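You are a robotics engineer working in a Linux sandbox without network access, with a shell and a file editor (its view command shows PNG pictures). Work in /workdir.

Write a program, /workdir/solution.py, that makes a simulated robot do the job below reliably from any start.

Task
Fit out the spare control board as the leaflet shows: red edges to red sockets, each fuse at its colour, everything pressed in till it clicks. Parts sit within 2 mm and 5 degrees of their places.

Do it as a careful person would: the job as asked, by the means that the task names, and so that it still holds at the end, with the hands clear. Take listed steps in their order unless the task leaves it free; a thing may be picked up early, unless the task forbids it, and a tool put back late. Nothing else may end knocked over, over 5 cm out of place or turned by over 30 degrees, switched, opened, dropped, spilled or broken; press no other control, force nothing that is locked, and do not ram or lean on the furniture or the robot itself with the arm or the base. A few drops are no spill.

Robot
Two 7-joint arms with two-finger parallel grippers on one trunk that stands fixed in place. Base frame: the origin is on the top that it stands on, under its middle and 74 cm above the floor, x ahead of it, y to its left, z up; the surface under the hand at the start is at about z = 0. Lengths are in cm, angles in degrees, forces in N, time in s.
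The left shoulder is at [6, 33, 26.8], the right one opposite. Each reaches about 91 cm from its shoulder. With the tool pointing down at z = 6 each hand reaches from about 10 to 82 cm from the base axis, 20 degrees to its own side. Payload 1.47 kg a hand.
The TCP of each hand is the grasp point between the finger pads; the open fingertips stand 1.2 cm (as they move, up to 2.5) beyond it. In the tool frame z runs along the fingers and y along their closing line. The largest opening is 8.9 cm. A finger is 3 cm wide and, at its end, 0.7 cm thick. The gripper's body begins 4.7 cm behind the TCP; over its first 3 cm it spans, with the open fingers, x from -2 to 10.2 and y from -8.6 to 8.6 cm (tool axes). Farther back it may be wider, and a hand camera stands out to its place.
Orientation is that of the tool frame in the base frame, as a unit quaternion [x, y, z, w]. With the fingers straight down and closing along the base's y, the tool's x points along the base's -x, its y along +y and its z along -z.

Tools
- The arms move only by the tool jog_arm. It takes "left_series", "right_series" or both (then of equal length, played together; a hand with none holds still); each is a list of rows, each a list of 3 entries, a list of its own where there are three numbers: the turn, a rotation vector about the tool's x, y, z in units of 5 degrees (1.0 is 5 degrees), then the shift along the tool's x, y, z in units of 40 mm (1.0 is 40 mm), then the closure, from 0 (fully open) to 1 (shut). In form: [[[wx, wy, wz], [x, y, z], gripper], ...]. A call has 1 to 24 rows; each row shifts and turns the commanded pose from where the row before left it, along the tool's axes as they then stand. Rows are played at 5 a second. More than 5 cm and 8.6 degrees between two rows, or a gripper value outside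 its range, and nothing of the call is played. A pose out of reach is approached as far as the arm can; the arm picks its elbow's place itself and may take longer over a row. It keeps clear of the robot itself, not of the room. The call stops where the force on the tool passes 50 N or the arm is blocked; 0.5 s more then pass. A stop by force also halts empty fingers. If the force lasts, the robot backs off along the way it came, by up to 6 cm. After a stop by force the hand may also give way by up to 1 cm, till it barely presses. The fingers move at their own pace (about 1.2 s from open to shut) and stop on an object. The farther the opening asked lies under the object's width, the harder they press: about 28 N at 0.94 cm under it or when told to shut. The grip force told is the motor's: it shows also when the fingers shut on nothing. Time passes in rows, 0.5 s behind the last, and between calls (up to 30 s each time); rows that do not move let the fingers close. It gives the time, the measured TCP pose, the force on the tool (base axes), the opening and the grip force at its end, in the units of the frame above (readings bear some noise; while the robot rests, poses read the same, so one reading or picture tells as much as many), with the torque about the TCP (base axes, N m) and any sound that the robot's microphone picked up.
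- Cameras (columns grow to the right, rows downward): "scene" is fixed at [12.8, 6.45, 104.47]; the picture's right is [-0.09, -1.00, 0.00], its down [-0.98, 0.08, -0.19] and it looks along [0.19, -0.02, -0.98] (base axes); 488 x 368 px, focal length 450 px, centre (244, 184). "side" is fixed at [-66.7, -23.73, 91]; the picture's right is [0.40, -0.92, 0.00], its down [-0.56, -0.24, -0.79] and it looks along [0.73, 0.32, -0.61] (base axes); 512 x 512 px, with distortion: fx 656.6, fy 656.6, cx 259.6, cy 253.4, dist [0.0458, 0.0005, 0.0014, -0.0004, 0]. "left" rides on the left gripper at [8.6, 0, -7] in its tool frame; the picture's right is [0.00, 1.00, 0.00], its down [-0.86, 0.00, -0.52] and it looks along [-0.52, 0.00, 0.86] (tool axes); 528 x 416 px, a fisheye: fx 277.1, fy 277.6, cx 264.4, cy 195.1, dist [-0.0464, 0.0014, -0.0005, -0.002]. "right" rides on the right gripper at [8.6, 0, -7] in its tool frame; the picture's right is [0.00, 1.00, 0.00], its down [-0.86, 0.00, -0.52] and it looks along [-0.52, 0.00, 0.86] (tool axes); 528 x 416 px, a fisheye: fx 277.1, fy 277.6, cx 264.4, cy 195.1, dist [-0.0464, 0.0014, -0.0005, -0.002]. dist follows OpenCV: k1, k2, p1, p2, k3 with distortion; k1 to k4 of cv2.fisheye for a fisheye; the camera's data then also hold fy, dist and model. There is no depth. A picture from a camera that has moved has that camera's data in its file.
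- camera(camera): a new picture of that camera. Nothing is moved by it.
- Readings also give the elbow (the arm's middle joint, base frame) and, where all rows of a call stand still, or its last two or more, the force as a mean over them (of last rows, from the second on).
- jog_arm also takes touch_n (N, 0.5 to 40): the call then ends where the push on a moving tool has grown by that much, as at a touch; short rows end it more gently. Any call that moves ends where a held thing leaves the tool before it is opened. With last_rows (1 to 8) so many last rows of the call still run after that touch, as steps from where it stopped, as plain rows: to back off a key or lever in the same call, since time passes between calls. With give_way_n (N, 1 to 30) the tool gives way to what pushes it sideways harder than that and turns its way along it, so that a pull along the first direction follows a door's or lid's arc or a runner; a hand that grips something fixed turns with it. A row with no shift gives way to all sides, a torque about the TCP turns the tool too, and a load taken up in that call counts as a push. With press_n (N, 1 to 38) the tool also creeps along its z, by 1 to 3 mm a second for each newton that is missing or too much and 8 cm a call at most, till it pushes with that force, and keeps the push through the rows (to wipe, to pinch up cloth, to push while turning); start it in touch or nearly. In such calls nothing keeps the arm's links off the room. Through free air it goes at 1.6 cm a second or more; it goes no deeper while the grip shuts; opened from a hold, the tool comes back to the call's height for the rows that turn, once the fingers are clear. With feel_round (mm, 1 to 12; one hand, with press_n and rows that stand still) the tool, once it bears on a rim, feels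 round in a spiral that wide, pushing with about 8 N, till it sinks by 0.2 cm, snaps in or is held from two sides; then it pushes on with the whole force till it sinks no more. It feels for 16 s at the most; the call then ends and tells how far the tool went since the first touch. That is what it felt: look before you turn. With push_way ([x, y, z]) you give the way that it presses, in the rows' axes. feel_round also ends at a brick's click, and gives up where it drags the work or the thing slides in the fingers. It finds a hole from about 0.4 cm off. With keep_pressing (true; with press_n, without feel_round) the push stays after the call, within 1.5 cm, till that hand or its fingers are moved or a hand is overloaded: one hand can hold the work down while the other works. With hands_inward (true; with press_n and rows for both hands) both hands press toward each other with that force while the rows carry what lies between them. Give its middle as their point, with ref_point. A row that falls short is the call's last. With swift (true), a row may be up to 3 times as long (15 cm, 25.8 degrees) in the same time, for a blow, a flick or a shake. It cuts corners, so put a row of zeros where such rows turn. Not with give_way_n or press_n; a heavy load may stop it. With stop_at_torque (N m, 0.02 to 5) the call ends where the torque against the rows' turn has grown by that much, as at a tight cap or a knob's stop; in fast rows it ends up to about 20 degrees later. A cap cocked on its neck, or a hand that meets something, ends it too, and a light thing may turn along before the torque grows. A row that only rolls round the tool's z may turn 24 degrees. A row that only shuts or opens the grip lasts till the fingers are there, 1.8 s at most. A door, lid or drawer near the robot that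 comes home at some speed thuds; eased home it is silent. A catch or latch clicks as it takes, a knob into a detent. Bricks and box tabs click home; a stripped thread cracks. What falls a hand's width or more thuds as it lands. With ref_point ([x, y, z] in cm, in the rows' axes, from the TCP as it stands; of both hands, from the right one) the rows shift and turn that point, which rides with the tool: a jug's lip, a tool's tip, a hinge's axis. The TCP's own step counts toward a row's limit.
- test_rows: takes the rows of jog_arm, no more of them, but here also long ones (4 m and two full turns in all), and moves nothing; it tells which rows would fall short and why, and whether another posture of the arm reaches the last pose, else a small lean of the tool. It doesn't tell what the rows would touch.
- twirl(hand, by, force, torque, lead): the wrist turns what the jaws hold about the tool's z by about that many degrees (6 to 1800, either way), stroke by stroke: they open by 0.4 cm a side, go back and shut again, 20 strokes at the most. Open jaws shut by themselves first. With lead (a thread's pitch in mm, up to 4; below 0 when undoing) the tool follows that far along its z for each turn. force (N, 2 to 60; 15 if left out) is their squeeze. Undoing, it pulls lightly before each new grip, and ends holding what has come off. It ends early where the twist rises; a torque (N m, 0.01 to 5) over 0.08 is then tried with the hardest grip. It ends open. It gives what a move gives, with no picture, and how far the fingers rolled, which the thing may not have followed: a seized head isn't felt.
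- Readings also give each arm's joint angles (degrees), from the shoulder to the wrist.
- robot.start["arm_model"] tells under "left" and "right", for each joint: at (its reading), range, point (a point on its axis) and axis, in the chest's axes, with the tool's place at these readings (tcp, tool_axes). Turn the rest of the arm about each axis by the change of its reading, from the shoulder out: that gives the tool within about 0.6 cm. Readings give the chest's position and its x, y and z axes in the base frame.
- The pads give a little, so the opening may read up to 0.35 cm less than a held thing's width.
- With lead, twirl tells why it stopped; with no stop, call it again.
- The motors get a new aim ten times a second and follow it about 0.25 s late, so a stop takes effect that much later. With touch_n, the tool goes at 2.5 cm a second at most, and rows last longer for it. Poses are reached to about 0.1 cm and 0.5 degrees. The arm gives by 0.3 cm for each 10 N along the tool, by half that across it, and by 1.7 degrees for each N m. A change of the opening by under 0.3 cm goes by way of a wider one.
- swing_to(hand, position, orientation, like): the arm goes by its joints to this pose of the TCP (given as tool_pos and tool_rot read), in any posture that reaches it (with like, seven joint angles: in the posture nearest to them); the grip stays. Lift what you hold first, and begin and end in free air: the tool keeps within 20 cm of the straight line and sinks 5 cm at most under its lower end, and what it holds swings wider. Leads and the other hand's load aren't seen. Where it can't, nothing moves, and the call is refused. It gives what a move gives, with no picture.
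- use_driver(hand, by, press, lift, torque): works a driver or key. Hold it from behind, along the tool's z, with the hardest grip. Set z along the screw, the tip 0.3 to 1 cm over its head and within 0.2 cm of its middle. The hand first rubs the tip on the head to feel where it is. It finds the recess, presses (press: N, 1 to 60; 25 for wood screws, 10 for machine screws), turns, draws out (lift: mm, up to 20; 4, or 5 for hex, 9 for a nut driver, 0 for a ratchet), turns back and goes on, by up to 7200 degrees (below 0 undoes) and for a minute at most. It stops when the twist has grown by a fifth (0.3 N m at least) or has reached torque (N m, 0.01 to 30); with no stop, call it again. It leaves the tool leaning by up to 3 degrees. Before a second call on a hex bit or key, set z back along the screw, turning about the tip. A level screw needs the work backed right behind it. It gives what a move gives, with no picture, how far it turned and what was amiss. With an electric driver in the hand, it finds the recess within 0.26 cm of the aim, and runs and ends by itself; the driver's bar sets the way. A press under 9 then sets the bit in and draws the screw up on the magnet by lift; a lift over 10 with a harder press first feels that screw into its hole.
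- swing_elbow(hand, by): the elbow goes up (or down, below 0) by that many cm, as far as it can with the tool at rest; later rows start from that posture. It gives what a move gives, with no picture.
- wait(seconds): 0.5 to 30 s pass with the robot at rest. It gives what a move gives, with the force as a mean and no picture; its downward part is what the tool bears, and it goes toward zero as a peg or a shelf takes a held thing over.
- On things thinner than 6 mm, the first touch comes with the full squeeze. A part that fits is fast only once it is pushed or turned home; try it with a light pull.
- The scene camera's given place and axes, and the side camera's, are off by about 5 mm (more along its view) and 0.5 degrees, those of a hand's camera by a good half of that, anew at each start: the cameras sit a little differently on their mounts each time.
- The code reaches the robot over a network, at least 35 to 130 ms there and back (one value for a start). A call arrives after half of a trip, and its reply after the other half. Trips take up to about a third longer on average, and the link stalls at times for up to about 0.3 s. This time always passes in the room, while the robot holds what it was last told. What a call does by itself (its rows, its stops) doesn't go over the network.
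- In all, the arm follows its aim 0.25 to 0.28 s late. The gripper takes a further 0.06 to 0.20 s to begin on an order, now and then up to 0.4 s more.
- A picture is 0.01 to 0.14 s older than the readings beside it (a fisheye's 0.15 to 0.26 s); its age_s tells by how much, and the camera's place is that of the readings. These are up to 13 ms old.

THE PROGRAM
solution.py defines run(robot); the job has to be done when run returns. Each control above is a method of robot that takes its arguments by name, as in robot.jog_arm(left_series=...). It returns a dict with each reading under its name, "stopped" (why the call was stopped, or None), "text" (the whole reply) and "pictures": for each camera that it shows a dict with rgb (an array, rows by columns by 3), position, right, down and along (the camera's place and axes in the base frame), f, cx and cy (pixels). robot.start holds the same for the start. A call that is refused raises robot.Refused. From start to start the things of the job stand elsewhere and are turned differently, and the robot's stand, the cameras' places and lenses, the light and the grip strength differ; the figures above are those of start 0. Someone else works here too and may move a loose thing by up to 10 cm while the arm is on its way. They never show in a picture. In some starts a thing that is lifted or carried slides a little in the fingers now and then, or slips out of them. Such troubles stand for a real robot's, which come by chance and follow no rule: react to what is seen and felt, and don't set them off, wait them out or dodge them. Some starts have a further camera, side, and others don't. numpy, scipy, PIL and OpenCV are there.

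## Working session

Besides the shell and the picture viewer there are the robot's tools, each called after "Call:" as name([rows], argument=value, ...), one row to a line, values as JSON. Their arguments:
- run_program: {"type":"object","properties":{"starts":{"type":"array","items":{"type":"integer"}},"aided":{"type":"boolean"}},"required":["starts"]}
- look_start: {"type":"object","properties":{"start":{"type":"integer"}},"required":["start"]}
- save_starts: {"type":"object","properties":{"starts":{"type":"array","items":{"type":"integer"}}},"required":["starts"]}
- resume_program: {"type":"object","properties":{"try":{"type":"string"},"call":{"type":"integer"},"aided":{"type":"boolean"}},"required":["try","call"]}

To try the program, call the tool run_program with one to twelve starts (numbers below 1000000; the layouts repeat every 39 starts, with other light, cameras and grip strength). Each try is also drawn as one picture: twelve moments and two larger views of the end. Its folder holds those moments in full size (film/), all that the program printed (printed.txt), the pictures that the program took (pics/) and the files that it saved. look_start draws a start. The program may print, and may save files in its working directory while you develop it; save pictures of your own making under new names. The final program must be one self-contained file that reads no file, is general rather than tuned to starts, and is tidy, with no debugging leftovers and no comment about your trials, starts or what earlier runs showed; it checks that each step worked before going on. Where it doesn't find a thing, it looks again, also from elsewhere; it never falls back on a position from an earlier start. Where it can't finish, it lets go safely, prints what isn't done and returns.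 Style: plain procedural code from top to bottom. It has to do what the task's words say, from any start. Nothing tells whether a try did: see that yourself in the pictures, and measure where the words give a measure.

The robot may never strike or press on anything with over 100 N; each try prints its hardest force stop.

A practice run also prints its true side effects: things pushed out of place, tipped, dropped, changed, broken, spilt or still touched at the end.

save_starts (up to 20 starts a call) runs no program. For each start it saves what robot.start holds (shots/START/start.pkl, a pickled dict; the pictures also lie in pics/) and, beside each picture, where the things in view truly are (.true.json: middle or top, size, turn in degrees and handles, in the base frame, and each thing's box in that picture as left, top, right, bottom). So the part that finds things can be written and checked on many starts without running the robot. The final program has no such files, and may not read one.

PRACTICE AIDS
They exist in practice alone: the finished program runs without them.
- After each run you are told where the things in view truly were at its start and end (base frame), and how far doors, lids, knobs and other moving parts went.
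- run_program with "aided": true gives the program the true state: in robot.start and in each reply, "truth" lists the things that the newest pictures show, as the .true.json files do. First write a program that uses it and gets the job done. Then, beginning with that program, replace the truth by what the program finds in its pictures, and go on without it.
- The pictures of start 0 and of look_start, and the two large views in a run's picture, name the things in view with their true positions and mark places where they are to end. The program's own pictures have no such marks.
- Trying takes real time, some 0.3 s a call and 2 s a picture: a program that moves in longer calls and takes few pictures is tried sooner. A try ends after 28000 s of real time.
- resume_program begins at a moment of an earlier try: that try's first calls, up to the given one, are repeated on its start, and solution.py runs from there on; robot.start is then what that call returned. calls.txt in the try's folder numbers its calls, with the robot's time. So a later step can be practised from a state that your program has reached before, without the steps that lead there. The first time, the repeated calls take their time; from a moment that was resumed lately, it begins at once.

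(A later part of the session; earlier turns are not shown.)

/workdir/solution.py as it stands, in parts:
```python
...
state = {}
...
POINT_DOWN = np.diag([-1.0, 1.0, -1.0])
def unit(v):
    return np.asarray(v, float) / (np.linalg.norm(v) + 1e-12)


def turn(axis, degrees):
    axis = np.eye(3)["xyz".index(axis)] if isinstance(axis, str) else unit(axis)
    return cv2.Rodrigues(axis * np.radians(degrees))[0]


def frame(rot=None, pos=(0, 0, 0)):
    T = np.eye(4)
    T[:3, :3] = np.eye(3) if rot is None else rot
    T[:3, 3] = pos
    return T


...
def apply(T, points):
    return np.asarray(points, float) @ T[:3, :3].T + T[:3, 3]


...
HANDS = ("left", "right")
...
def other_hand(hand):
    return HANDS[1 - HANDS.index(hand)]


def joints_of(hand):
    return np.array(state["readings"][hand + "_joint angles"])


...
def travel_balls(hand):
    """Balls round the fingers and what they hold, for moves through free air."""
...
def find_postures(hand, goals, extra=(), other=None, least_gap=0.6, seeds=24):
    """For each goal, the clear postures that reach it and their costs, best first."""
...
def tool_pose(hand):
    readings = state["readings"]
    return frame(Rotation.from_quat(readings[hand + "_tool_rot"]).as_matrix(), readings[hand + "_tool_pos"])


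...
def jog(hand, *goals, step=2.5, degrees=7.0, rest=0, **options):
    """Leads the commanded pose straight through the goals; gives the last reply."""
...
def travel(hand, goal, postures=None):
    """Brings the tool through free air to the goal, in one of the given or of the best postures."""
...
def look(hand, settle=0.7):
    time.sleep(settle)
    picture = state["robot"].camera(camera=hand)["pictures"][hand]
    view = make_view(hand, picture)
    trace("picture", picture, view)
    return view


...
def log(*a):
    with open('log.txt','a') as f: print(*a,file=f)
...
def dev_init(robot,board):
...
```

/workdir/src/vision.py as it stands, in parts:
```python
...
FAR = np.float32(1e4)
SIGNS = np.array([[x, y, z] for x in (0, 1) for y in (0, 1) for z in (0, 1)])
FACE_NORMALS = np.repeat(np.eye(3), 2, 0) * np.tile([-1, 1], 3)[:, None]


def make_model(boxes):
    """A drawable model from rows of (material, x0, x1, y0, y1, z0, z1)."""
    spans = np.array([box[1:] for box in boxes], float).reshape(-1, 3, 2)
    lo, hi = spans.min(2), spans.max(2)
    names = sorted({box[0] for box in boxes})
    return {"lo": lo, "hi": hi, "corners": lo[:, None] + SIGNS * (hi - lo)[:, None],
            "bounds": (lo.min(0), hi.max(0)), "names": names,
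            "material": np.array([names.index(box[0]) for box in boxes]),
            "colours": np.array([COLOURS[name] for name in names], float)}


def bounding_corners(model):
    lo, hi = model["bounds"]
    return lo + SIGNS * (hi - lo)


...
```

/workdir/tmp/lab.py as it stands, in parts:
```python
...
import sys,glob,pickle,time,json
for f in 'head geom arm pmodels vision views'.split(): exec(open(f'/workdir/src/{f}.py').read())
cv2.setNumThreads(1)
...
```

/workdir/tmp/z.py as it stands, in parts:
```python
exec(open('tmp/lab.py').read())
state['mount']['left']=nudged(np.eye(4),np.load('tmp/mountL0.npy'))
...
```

View /workdir/tmp/a.png

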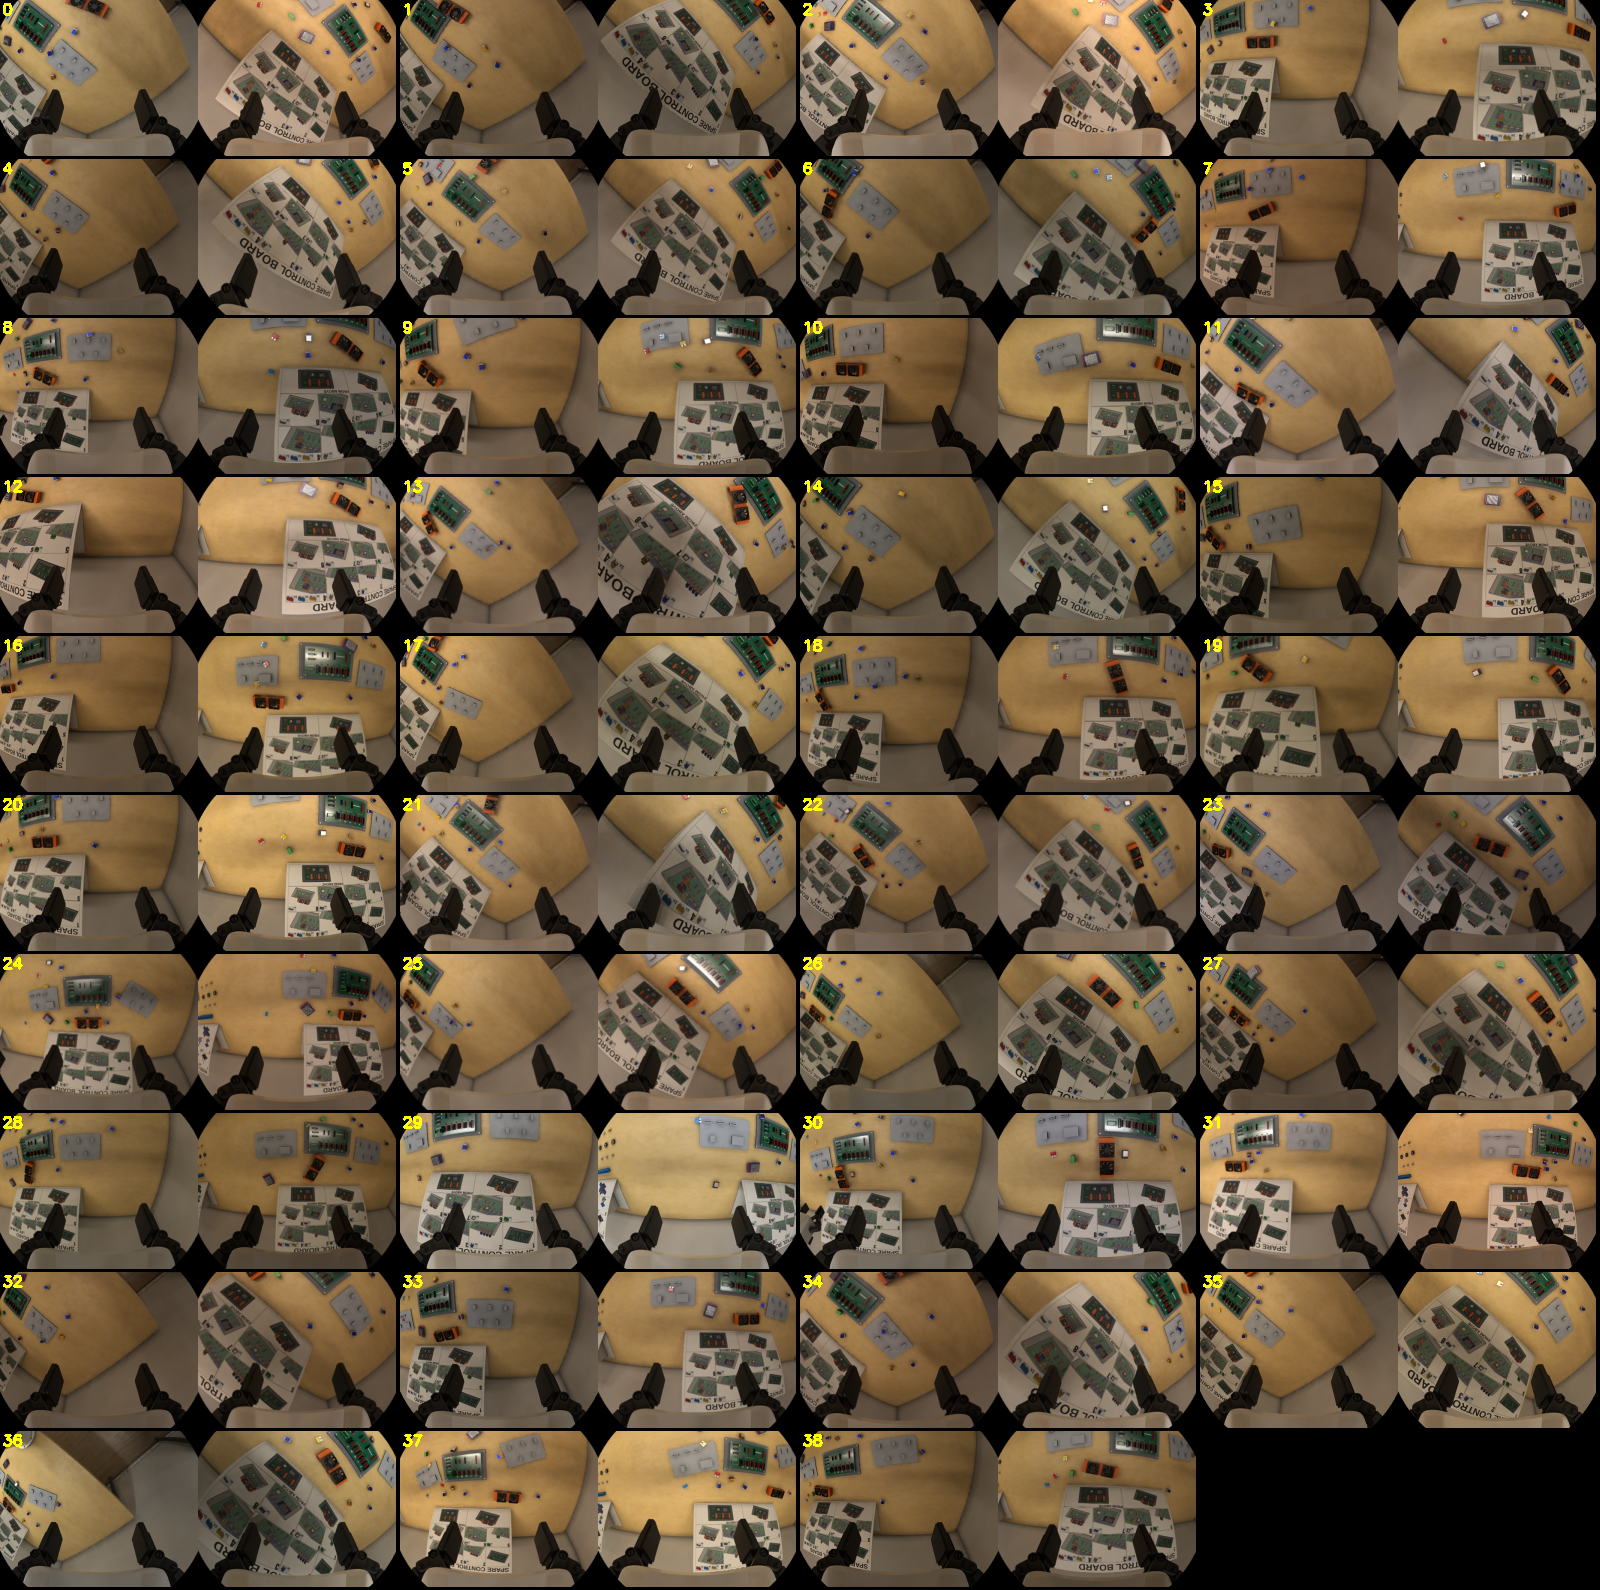

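```bash
cd /workdir && cat > src/models.py <<'E'
# ---------------------------------------------------------------- the things, as boxes (cm)
# Each part has its origin under its middle at the tips of its pins, with its red edge toward -x.
# The board's x runs to the right as seen from its front, its y toward the leaflet.

COLOURS = {
    "blue": (0.14, 0.2, 0.7), "gold": (0.7, 0.47, 0.06), "sky": (0.13, 0.42, 0.72), "yellow": (0.8, 0.65, 0.1),
    "red": (0.68, 0.14, 0.14), "green": (0.2, 0.58, 0.25), "plug": (0.12, 0.4, 0.15), "purple": (0.25, 0.17, 0.45),
    "orange": (0.7, 0.28, 0.07), "white": (0.7, 0.7, 0.68), "black": (0.1, 0.1, 0.1), "steel": (0.65, 0.65, 0.65),
    "pin": (0.55, 0.4, 0.15), "solder": (0.7, 0.6, 0.35), "red hole": (0.25, 0.03, 0.03),
    "black hole": (0.03, 0.03, 0.03), "chip": (0.16, 0.16, 0.16), "pcb": (0.1, 0.32, 0.2),
    "plate": (0.38, 0.39, 0.41), "grey": (0.56, 0.56, 0.57), "paper": (0.72, 0.7, 0.66)}
PITCH, PCB_TOP, SOCKET_TOP = 0.254, 1.56, 2.39
DRIVER_XS = (-5.7, -3.6, -1.5, 0.6, 2.7)
FUSE_YS = (-0.8, -2.4, -4.0)
FUSES = {"red": "red fuse", "sky": "blue fuse", "yellow": "yellow fuse"}
# The board's pin sockets: (colour, x, y, pins).
SOCKETS = ([(colour, x + side, 2.5, 8) for x in DRIVER_XS for colour, side in (("red", -0.635), ("black", 0.635))]
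           + [("red", -6.2, -2.6, 13), ("black", -1.6, -2.6, 10), ("red", 0.81, -2.6, 7), ("black", 2.59, -2.6, 7)])


def block(material, x, y, width, depth, z0, z1):
    return (material, x - width / 2, x + width / 2, y - depth / 2, y + depth / 2, z0, z1)


def spaced(count, pitch):
    return (np.arange(count) - (count - 1) / 2) * pitch


def ring(material, x, y, width, depth, wall, z0, z1):
    return ([block(material, x + side * (width - wall) / 2, y, wall, depth, z0, z1) for side in (-1, 1)]
            + [block(material, x, y + side * (depth - wall) / 2, width, wall, z0, z1) for side in (-1, 1)])


def module_boxes(colour, width, depth, edge, row_x, pins):
    """A small circuit board with a red edge, standing on a red and a black row of pins."""
    boxes = [block(colour, 0, 0, width, depth, 0.85, 1.0), block("red", (edge - width) / 2, 0, edge, depth, 1.0, 1.005)]
    for material, x, count in zip(("red", "black"), (-row_x, row_x), pins):
        boxes.append(block(material, x, 0, 0.24, count * PITCH - 0.01, 0.6, 0.85))
        for y in spaced(count, PITCH):
            boxes += [block("pin", x, y, 0.045, 0.045, 0, 0.6), block("solder", x, y, 0.08, 0.08, 1.0, 1.03)]
    return boxes


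def heatsink_boxes(colour, width, depth, top, fins):
    return ([block(colour, 0, 0, width, depth, 1.0, 1.29)]
            + [block(colour, x, 0, 0.094, depth, 1.29, top) for x in spaced(fins, (width - 0.094) / (fins - 1))])


def board_boxes():
    boxes = [block("plate", 0, 0, 18.85, 13.1, 0, 0.6), block("pcb", 0, 0, 16.4, 10.4, 1.4, PCB_TOP)]
    for colour, x, y, pins in SOCKETS:
        length = pins * PITCH + 0.135
        boxes += ring(colour, x, y, 0.39, length, 0.08, PCB_TOP, SOCKET_TOP)
        boxes += [block(colour, x, y + rib, 0.38, 0.06, PCB_TOP, SOCKET_TOP - 0.07) for rib in spaced(pins - 1, PITCH)]
        boxes.append(block(colour + " hole", x, y, 0.37, length - 0.02, PCB_TOP, SOCKET_TOP - 0.09))
    boxes += [block("chip", x, 0.86, 0.5, 0.4, PCB_TOP, PCB_TOP + 0.03) for x in DRIVER_XS]
    for x in (-7.15, 4.15):
        boxes += ring("black", x, 2.5, 0.71, 2.78, 0.13, PCB_TOP, 2.18)
    boxes += ring("green", 6.3, 2.7, 2.49, 1.37, 0.11, PCB_TOP, 2.48) + [("green", 5.1, 5.75, 2.97, 3.35, PCB_TOP, 2.4)]
    for y, colour in zip(FUSE_YS, FUSES):
        boxes += ring("black", 6.2, y, 2.05, 0.65, 0.2, PCB_TOP, SOCKET_TOP)
        boxes += [block("black hole", 6.2, y, 2.0, 0.6, PCB_TOP, SOCKET_TOP - 0.05),
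                  block(colour, 4.79, y, 0.6, 0.6, PCB_TOP, PCB_TOP + 0.01)]
    return boxes


def make_model(boxes, solids=None):
    """A drawable model from rows of (material, x0, x1, y0, y1, z0, z1); solids are its coarser shape."""
    spans = np.array([box[1:] for box in boxes], float).reshape(-1, 3, 2)
    lo, hi = spans.min(2), spans.max(2)
    names = sorted({box[0] for box in boxes})
    coarse = np.array([box[1:] for box in solids or boxes], float).reshape(-1, 3, 2)
    return {"lo": lo, "hi": hi, "corners": lo[:, None] + SIGNS * (hi - lo)[:, None],
            "bounds": (lo.min(0), hi.max(0)), "names": names,
            "material": np.array([names.index(box[0]) for box in boxes]),
            "colours": np.array([COLOURS[name] for name in names], float),
            "centres": coarse.mean(2), "halves": np.ptp(coarse, axis=2) / 2}


def make_models():
    solid = lambda *sizes: block("", *sizes)
    models = {}
    for kind, colour in (("axis driver", "blue"), ("extruder driver", "gold")):
        models[kind] = make_model(
            module_boxes("white", 1.51, 2.02, 0.2, 0.635, (8, 8)) + heatsink_boxes(colour, 1.09, 1.38, 2.18, 5),
            [solid(0, 0, 1.52, 2.03, 0.6, 1.0), solid(0, 0, 1.1, 1.4, 1.0, 2.2), solid(0, 0, 1.34, 1.86, 0, 0.6)])
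    for colour, kind in FUSES.items():
        models[kind] = make_model(
            [block(colour, 0, 0, 1.88, 0.48, 0.64, 1.81)] + [block("steel", x, 0, 0.5, 0.07, 0, 0.64) for x in (-0.47, 0.47)],
            [solid(0, 0, 1.9, 0.5, 0.64, 1.82), solid(0, 0, 1.46, 0.08, 0, 0.64)])
    models["terminal block"] = make_model(
        [block("green", 0, 0, 2.28, 1.28, 0.9, 2.24), ("plug", -0.5, 1.05, -0.485, 0.485, 0, 0.9),
         ("plug", -1.05, -0.5, -0.485, 0.17, 0, 0.9)]
        + [block("black", x, -0.64, 0.33, 0.01, 1.22, 1.71) for x in spaced(4, 0.51)]
        + [block("steel", x, 0.1, 0.25, 0.25, 2.24, 2.25) for x in spaced(4, 0.51)],
        [solid(0, 0, 2.3, 1.3, 0.9, 2.25), solid(0, 0, 2.1, 0.97, 0, 0.9)])
    models["radio module"] = make_model(
        module_boxes("black", 2.09, 2.8, 0.24, 0.89, (7, 7)) + [block("steel", 0, -0.3, 1.42, 1.74, 1.0, 1.42)],
        [solid(0, 0, 2.1, 2.8, 0.85, 1.0), solid(0, -0.3, 1.44, 1.76, 1.0, 1.42), solid(0, 0, 2.03, 1.8, 0, 0.85)])
    models["host module"] = make_model(
        module_boxes("purple", 5.49, 3.97, 0.31, 2.3, (13, 10)) + heatsink_boxes("steel", 3.39, 2.99, 2.1, 11),
        [solid(0, 0, 5.5, 4.0, 0.85, 1.0), solid(0, 0, 3.4, 3.0, 1.0, 2.1), solid(0, 0, 4.85, 3.3, 0, 0.85)])
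    fan = [block("orange", 0, 0, 11.88, 4.18, 2.73, 2.98)]
    for side in (-1, 1):
        fan += [block("orange", side * 5.65, 0, 0.58, 4.18, 0.6, 2.73), block("orange", side * 5.65, 0, 0.3, 2.4, 0, 0.6),
                block("black", side * 2.6, 0, 3.98, 3.98, 2.98, 3.98)]
    models["fan bridge"] = make_model(fan)
    plate = block("grey", 0, 0, 17, 11, 0, 0.52)
    models["driver holder"] = make_model(
        [plate] + [block("grey", 2.78 * k, 2.8 if k % 2 else -2.8, 1.02, 1.8, 0.5, 1.32) for k in range(-2, 3)])
    models["module holder"] = make_model(
        [plate, block("grey", -3.85, 2.45, 4.3, 3, 0.5, 1.35), block("grey", 4.78, 2.45, 1.55, 2.2, 0.5, 1.35)]
        + [block("grey", 2.22 + x, -3.1, 2.3, 0.8, 0.5, 1.41) for x in spaced(3, 4.03)])
    models["board"] = make_model(
        board_boxes(),
        [solid(0, 0, 19, 13.1, 0, 0.75), solid(0, 0, 16.4, 10.4, 0.6, PCB_TOP + 0.05), solid(6.3, 2.7, 2.5, 1.4, 1, 2.48)]
        + [solid(x, y, 0.42, pins * PITCH + 0.14, 1, SOCKET_TOP) for _, x, y, pins in SOCKETS]
        + [solid(x, 2.5, 0.72, 2.8, 1, 2.2) for x in (-7.15, 4.15)]
        + [solid(6.2, y, 2.06, 0.66, 1, SOCKET_TOP) for y in FUSE_YS])
    return models


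SIGNS = np.array([[x, y, z] for x in (0, 1) for y in (0, 1) for z in (0, 1)])
MODELS = make_models()
E
python - <<'E'
s=open('src/vision.py').read()
a=s.index('def make_model'); b=s.index('def bounding_corners')
s=s[:a]+s[b:]
s=s.replace("SIGNS = np.array([[x, y, z] for x in (0, 1) for y in (0, 1) for z in (0, 1)])\n","")
open('src/vision.py','w').write(s)
s=open('tmp/lab.py').read().replace("pmodels vision","models vision"); open('tmp/lab.py','w').write(s)
E
cat > mk.py <<'E'
import sys
src=''.join(open(f'src/{f}.py').read()+'\n\n' for f in 'head geom models arm motion vision views dev2'.split()+sys.argv[1:])
open('solution.py','w').write(src); compile(src,'s','exec')
E
cat > src/e8.py <<'E'
def looking_poses(target, local, tilts, count=12):
    poses=[]
    for tilt in tilts:
        for azimuth in np.arange(count)*360/count:
            rot=turn('z',azimuth)@POINT_DOWN@turn('y',-tilt); poses.append(frame(rot,target-rot@local))
    return poses
def go_look(h,poses,penalty):
    found=find_postures(h,poses,travel_balls(h),joints_of(other_hand(h)),1.5,8); opts=[]
    for T,(q,c),pen in zip(poses,found,penalty):
        for qi,ci in zip(q[:3],c): opts.append((ci+pen+np.abs((qi-joints_of(h))*[1,1,1,1,.7,.7,.4]).max()/40,T,qi))
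    opts.sort(key=lambda o:o[0])
    for c,T,q in opts[:5]:
        if travel(h,T,q[None]): return look(h)
def park(h):
    s=1 if h=='left' else -1
    ok=travel(h,frame(turn('z',s*140)@POINT_DOWN,[-18,s*53,34])); log('park',h,ok)
def run(robot):
    th=robot.start['truth']; th=th['things'] if isinstance(th,dict) else th
    dev_init(robot,(30,15,-90))
    seen=list(th)
    state['tag']='pivot'
    for h in HANDS:
        T=tool_pose(h); jog(h,T@frame(None,[0,0,-17])@frame(turn('y',35))@frame(None,[0,0,17])); look(h)
    L=[t for t in th if t['name']=='leaflet'][0]; yaw=-90 if L['yaw']>-112 else -135
    c=np.array(L['centre'])-30.9*turn('z',yaw)[:,1]; rd=state['readings']; keep={k:state[k] for k in('n','camera_in_tool')}
    dev_init(robot,(c[0],c[1],yaw)); state.update(keep); state['readings']=rd; state['aim']={h:tool_pose(h) for h in HANDS}
    B=state['board']; todo=[t for t in th if t['name'] not in('leaflet','driver holder','module holder')]
    for h in('left','right'):
        park(other_hand(h)); state['tag']='survey'
        for X,Y in([(-27,-12),(-27,10),(0,10)] if h=='left' else [(0,-12),(27,-12),(27,10)]):
            tilts=(-31,-15,0); poses=looking_poses(apply(B,[X,Y,0]),np.array([8.6,0,-7])+30*np.array([-.515,0,.857]),tilts)
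            if go_look(h,poses,np.repeat([0,1,2.5],12)) is None: print('no survey',X,Y)
        for t in todo[:]:
            p=np.array(t['centre'],float)
            if (h=='left' and p[1]<5) or np.hypot(*(p[:2]-B[:2,3]))>55: continue
            state['tag']=t['name'].split()[0]; state['extra']=t
            tilts=(0,-20,20,-35); poses=looking_poses(p,np.array([1.5,0,5.5+3*(t['name'][0]=='f')]),tilts); pen=np.repeat([0,1,1,2],12)
            v=go_look(h,poses,pen)
            if v is None: print('no view',h,t['name'],p); continue
            a=unit(v['camera'][:3,3]-p); ang=np.array([np.degrees(np.arccos(min(1,a@unit(apply(T,[8.6,0,-7])-p)))) for T in poses])
            if go_look(h,poses,pen+np.maximum(0,42-ang)/4) is None: print('no second view')
            todo.remove(t)
E
python mk.py e8; python - <<'E'
exec(open('/workdir/tmp/lab.py').read())
print((POINT_DOWN@turn('y',35))[:,2],(POINT_DOWN@turn('y',31))@np.array([-.515,0,.857]))
E
```

```text
[-0.574  0.    -0.819] [ 0.  0. -1.]
```

Call:
run_program(starts=[5,12,19,36], aided=true)

```text
start 5: the program ran to its end; ended at 130 s after 89 calls; force stops 0; side effects: none; picture: runs/010_start5/film.png
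truly, at the start (base frame, cm): axis driver middle [54.8, 20.0, 1.1], turned -21.0 degrees; axis driver middle [50.7, 51.0, 1.1], turned 1.0 degrees; axis driver middle [34.9, -2.0, 1.1], turned -104.0 degrees; axis driver middle [45.6, 11.6, 1.1], turned -99.0 degrees; extruder driver middle [32.4, 31.3, 1.1], turned 162.0 degrees; blade fuse middle [18.8, 5.5, 0.9], turned -57.0 degrees; blade fuse middle [8.8, 3.4, 0.5], turned -179.0 degrees; blade fuse middle [25.5, -10.0, 0.3], turned 60.0 degrees; host module middle [23.3, -1.6, 1.3], turned -165.0 degrees; radio module middle [14.2, -6.0, 1.3], turned 133.0 degrees; terminal block middle [26.5, 19.9, 1.1], turned 121.0 degrees; fan bridge middle [19.9, 26.9, 2.0], turned -40.0 degrees; leaflet middle [51.8, -9.2, 13.3], turned -136.0 degrees; driver holder middle [51.3, 30.1, 0.7], turned -135.0 degrees; module holder middle [17.2, 2.8, 0.7], turned -134.0 degrees
truly, at the end (base frame, cm): axis driver middle [54.8, 20.0, 1.1], turned -21.0 degrees; axis driver middle [50.7, 51.0, 1.1], turned 1.0 degrees; axis driver middle [34.9, -2.0, 1.1], turned -104.0 degrees; axis driver middle [45.6, 11.6, 1.1], turned -99.0 degrees; extruder driver middle [32.4, 31.3, 1.1], turned 162.0 degrees; blade fuse middle [18.8, 5.5, 0.9], turned -57.0 degrees; blade fuse middle [8.8, 3.4, 0.5], turned -179.0 degrees; blade fuse middle [25.5, -10.0, 0.3], turned 60.0 degrees; host module middle [23.3, -1.6, 1.3], turned -165.0 degrees; radio module middle [14.2, -6.0, 1.3], turned 133.0 degrees; terminal block middle [26.5, 19.9, 1.1], turned 121.0 degrees; fan bridge middle [19.9, 26.9, 2.0], turned -40.0 degrees; module holder middle [17.2, 2.8, 0.7], turned -134.0 degrees; leaflet middle [51.8, -9.2, 13.3], turned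 -136.0 degrees
no view left terminal block [26.5 19.9  1.1]
no view right terminal block [26.5 19.9  1.1]

start 12: the program ran to its end; ended at 148 s after 97 calls; force stops 0; side effects: none; picture: runs/010_start12/film.png
truly, at the start (base frame, cm): axis driver middle [4.3, 47.7, 1.1], turned -133.0 degrees; axis driver middle [15.3, 11.4, 1.7], turned 134.0 degrees; axis driver middle [28.7, 33.5, 1.1], turned 89.0 degrees; axis driver middle [27.7, 45.9, 1.1], turned -46.0 degrees; extruder driver middle [11.9, 39.7, 0.7], turned 29.0 degrees; blade fuse middle [8.9, 4.7, 0.3], turned 148.0 degrees; blade fuse middle [7.4, -11.7, 0.3], turned -36.0 degrees; blade fuse middle [24.5, -5.8, 1.2], turned -110.0 degrees; host module middle [28.5, 7.3, 1.0], turned 65.0 degrees; radio module middle [25.2, 18.5, 1.0], turned 83.0 degrees; terminal block middle [-0.7, 17.4, 1.1], turned 2.0 degrees; fan bridge middle [32.4, 21.2, 2.0], turned -112.0 degrees; leaflet middle [48.4, 21.0, 13.3], turned -90.0 degrees; module holder middle [20.0, -0.5, 0.7], turned -90.0 degrees; driver holder middle [20.0, 42.5, 0.7], turned -90.0 degrees
truly, at the end (base frame, cm): axis driver middle [4.3, 47.7, 1.1], turned -133.0 degrees; axis driver middle [15.3, 11.4, 1.7], turned 134.0 degrees; axis driver middle [28.7, 33.5, 1.1], turned 89.0 degrees; axis driver middle [27.7, 45.9, 1.1], turned -46.0 degrees; extruder driver middle [11.9, 39.7, 0.7], turned 29.0 degrees; blade fuse middle [8.9, 4.7, 0.3], turned 148.0 degrees; blade fuse middle [7.4, -11.7, 0.3], turned -36.0 degrees; blade fuse middle [24.5, -5.8, 1.2], turned -110.0 degrees; host module middle [28.5, 7.3, 1.0], turned 65.0 degrees; radio module middle [25.2, 18.5, 1.0], turned 83.0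 degrees; terminal block middle [-0.7, 17.4, 1.1], turned 2.0 degrees; fan bridge middle [32.4, 21.2, 2.0], turned -112.0 degrees; module holder middle [20.0, -0.5, 0.7], turned -90.0 degrees; leaflet middle [48.4, 21.0, 13.3], turned -90.0 degrees
no view left extruder driver [11.9 39.7  0.7]
no survey 0 -12
no view right extruder driver [11.9 39.7  0.7]

start 19: the program ran to its end; ended at 140 s after 93 calls; force stops 0; side effects: none; picture: runs/010_start19/film.png
truly, at the start (base frame, cm): axis driver middle [20.2, 13.2, 1.1], turned -14.0 degrees; axis driver middle [12.6, 15.6, 1.1], turned 56.0 degrees; axis driver middle [29.2, 39.3, 1.7], turned 73.0 degrees; axis driver middle [21.1, 23.3, 1.1], turned 20.0 degrees; extruder driver middle [42.6, 34.1, 1.1], turned -117.0 degrees; blade fuse middle [27.4, 0.9, 0.9], turned -101.0 degrees; blade fuse middle [20.4, -11.8, 0.3], turned -31.0 degrees; blade fuse middle [26.0, 13.1, 0.9], turned 23.0 degrees; host module middle [11.4, 4.7, 1.0], turned 43.0 degrees; radio module middle [43.3, -10.9, 0.7], turned 21.0 degrees; terminal block middle [45.0, 8.2, 1.1], turned -106.0 degrees; fan bridge middle [44.4, 18.2, 2.0], turned -132.0 degrees; leaflet middle [62.0, 17.0, 13.3], turned -89.0 degrees; module holder middle [34.4, -6.7, 0.7], turned -87.0 degrees; driver holder middle [29.6, 41.9, 0.7], turned -113.0 degrees
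truly, at the end (base frame, cm): axis driver middle [20.6, 20.0, 1.1], turned -2.0 degrees; axis driver middle [12.6, 15.6, 1.1], turned 56.0 degrees; axis driver middle [29.2, 39.3, 1.7], turned 73.0 degrees; axis driver middle [21.1, 23.3, 1.1], turned 20.0 degrees; extruder driver middle [42.6, 34.1, 1.1], turned -117.0 degrees; blade fuse middle [27.4, 0.9, 0.9], turned -101.0 degrees; blade fuse middle [20.4, -11.8, 0.3], turned -31.0 degrees; blade fuse middle [26.0, 13.1, 0.9], turned 23.0 degrees; host module middle [11.4, 4.7, 1.0], turned 43.0 degrees; radio module middle [43.3, -10.9, 0.7], turned 21.0 degrees; terminal block middle [45.0, 8.2, 1.1], turned -106.0 degrees; fan bridge middle [44.4, 18.2, 2.0], turned -132.0 degrees; module holder middle [34.4, -6.7, 0.7], turned -87.0 degrees; leaflet middle [62.0, 17.0, 13.3], turned -89.0 degrees
no view left blade fuse [26.  13.1  0.9]
no view right blade fuse [26.  13.1  0.9]

start 36: the program ran to its end; ended at 137 s after 84 calls; force stops 0; side effects: none; picture: runs/010_start36/film.png
truly, at the start (base frame, cm): axis driver middle [49.2, 24.7, 1.1], turned 132.0 degrees; axis driver middle [43.0, 47.4, 0.7], turned -133.0 degrees; axis driver middle [58.3, 28.5, 1.1], turned 166.0 degrees; axis driver middle [34.8, -6.5, 1.1], turned -23.0 degrees; extruder driver middle [56.0, 16.2, 1.1], turned 103.0 degrees; blade fuse middle [16.7, 4.6, 0.9], turned -72.0 degrees; blade fuse middle [22.6, -8.3, 0.3], turned -130.0 degrees; blade fuse middle [34.5, 2.7, 0.3], turned 29.0 degrees; host module middle [16.4, 15.2, 1.0], turned 113.0 degrees; radio module middle [29.8, 22.7, 1.0], turned 46.0 degrees; terminal block middle [8.1, 3.1, 1.1], turned 122.0 degrees; fan bridge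 middle [43.0, 7.0, 2.0], turned -143.0 degrees; leaflet middle [56.1, -5.2, 13.3], turned -135.0 degrees; module holder middle [20.2, 1.9, 0.7], turned -134.0 degrees
truly, at the end (base frame, cm): axis driver middle [49.2, 24.7, 1.1], turned 132.0 degrees; axis driver middle [43.0, 47.4, 0.7], turned -133.0 degrees; axis driver middle [58.3, 28.5, 1.1], turned 166.0 degrees; axis driver middle [34.8, -6.5, 1.1], turned -23.0 degrees; extruder driver middle [56.0, 16.2, 1.1], turned 103.0 degrees; blade fuse middle [16.7, 4.6, 0.9], turned -72.0 degrees; blade fuse middle [22.6, -8.3, 0.3], turned -130.0 degrees; blade fuse middle [34.5, 2.7, 0.3], turned 29.0 degrees; host module middle [16.4, 15.2, 1.0], turned 113.0 degrees; radio module middle [29.8, 22.7, 1.0], turned 46.0 degrees; terminal block middle [8.1, 3.1, 1.1], turned 122.0 degrees; fan bridge middle [43.0, 7.0, 2.0], turned -143.0 degrees; module holder middle [20.2, 1.9, 0.7], turned -134.0 degrees; leaflet middle [56.1, -5.2, 13.3], turned -135.0 degrees; guide wheel middle [-11.7, -30.8, 0.5], turned -135.0 degrees
no view right blade fuse [34.5  2.7  0.3]
no view right terminal block [8.1 3.1 1.1]
```

```bash
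cd /workdir; for d in $(ls -d runs/* | tail -4); do echo $d $(ls $d/v*.pkl | wc -l) $(tail -1 $d/log.txt | tail -c 10) $(grep -c REFUSED $d/log.txt) $(stat -c %y $d/v000*); done
```

```text
runs/010_start12 29 real 165 0 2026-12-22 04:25:47.648519557 +0000
runs/010_start19 30 real 165 0 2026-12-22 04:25:47.925955506 +0000
runs/010_start36 28 real 158 0 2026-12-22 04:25:47.977274622 +0000
runs/010_start5 30 real 158 1 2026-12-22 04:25:47.797956834 +0000
```

```bash
cd /workdir && ls && wc -l src/*.py
```

```text
mk.py
pics
runs
shots
solution.py
src
start0
tmp
  251 src/arm.py
   44 src/dev2.py
   67 src/devlib.py
   24 src/e1.py
   35 src/e2.py
   20 src/e3.py
   30 src/e4.py
   15 src/e5.py
   20 src/e6.py
   26 src/e7.py
   42 src/e8.py
   32 src/ex.py
  100 src/geom.py
    8 src/head.py
  124 src/models.py
   83 src/motion.py
   56 src/pmodels.py
   87 src/views.py
  217 src/vision.py
 1281 total
```

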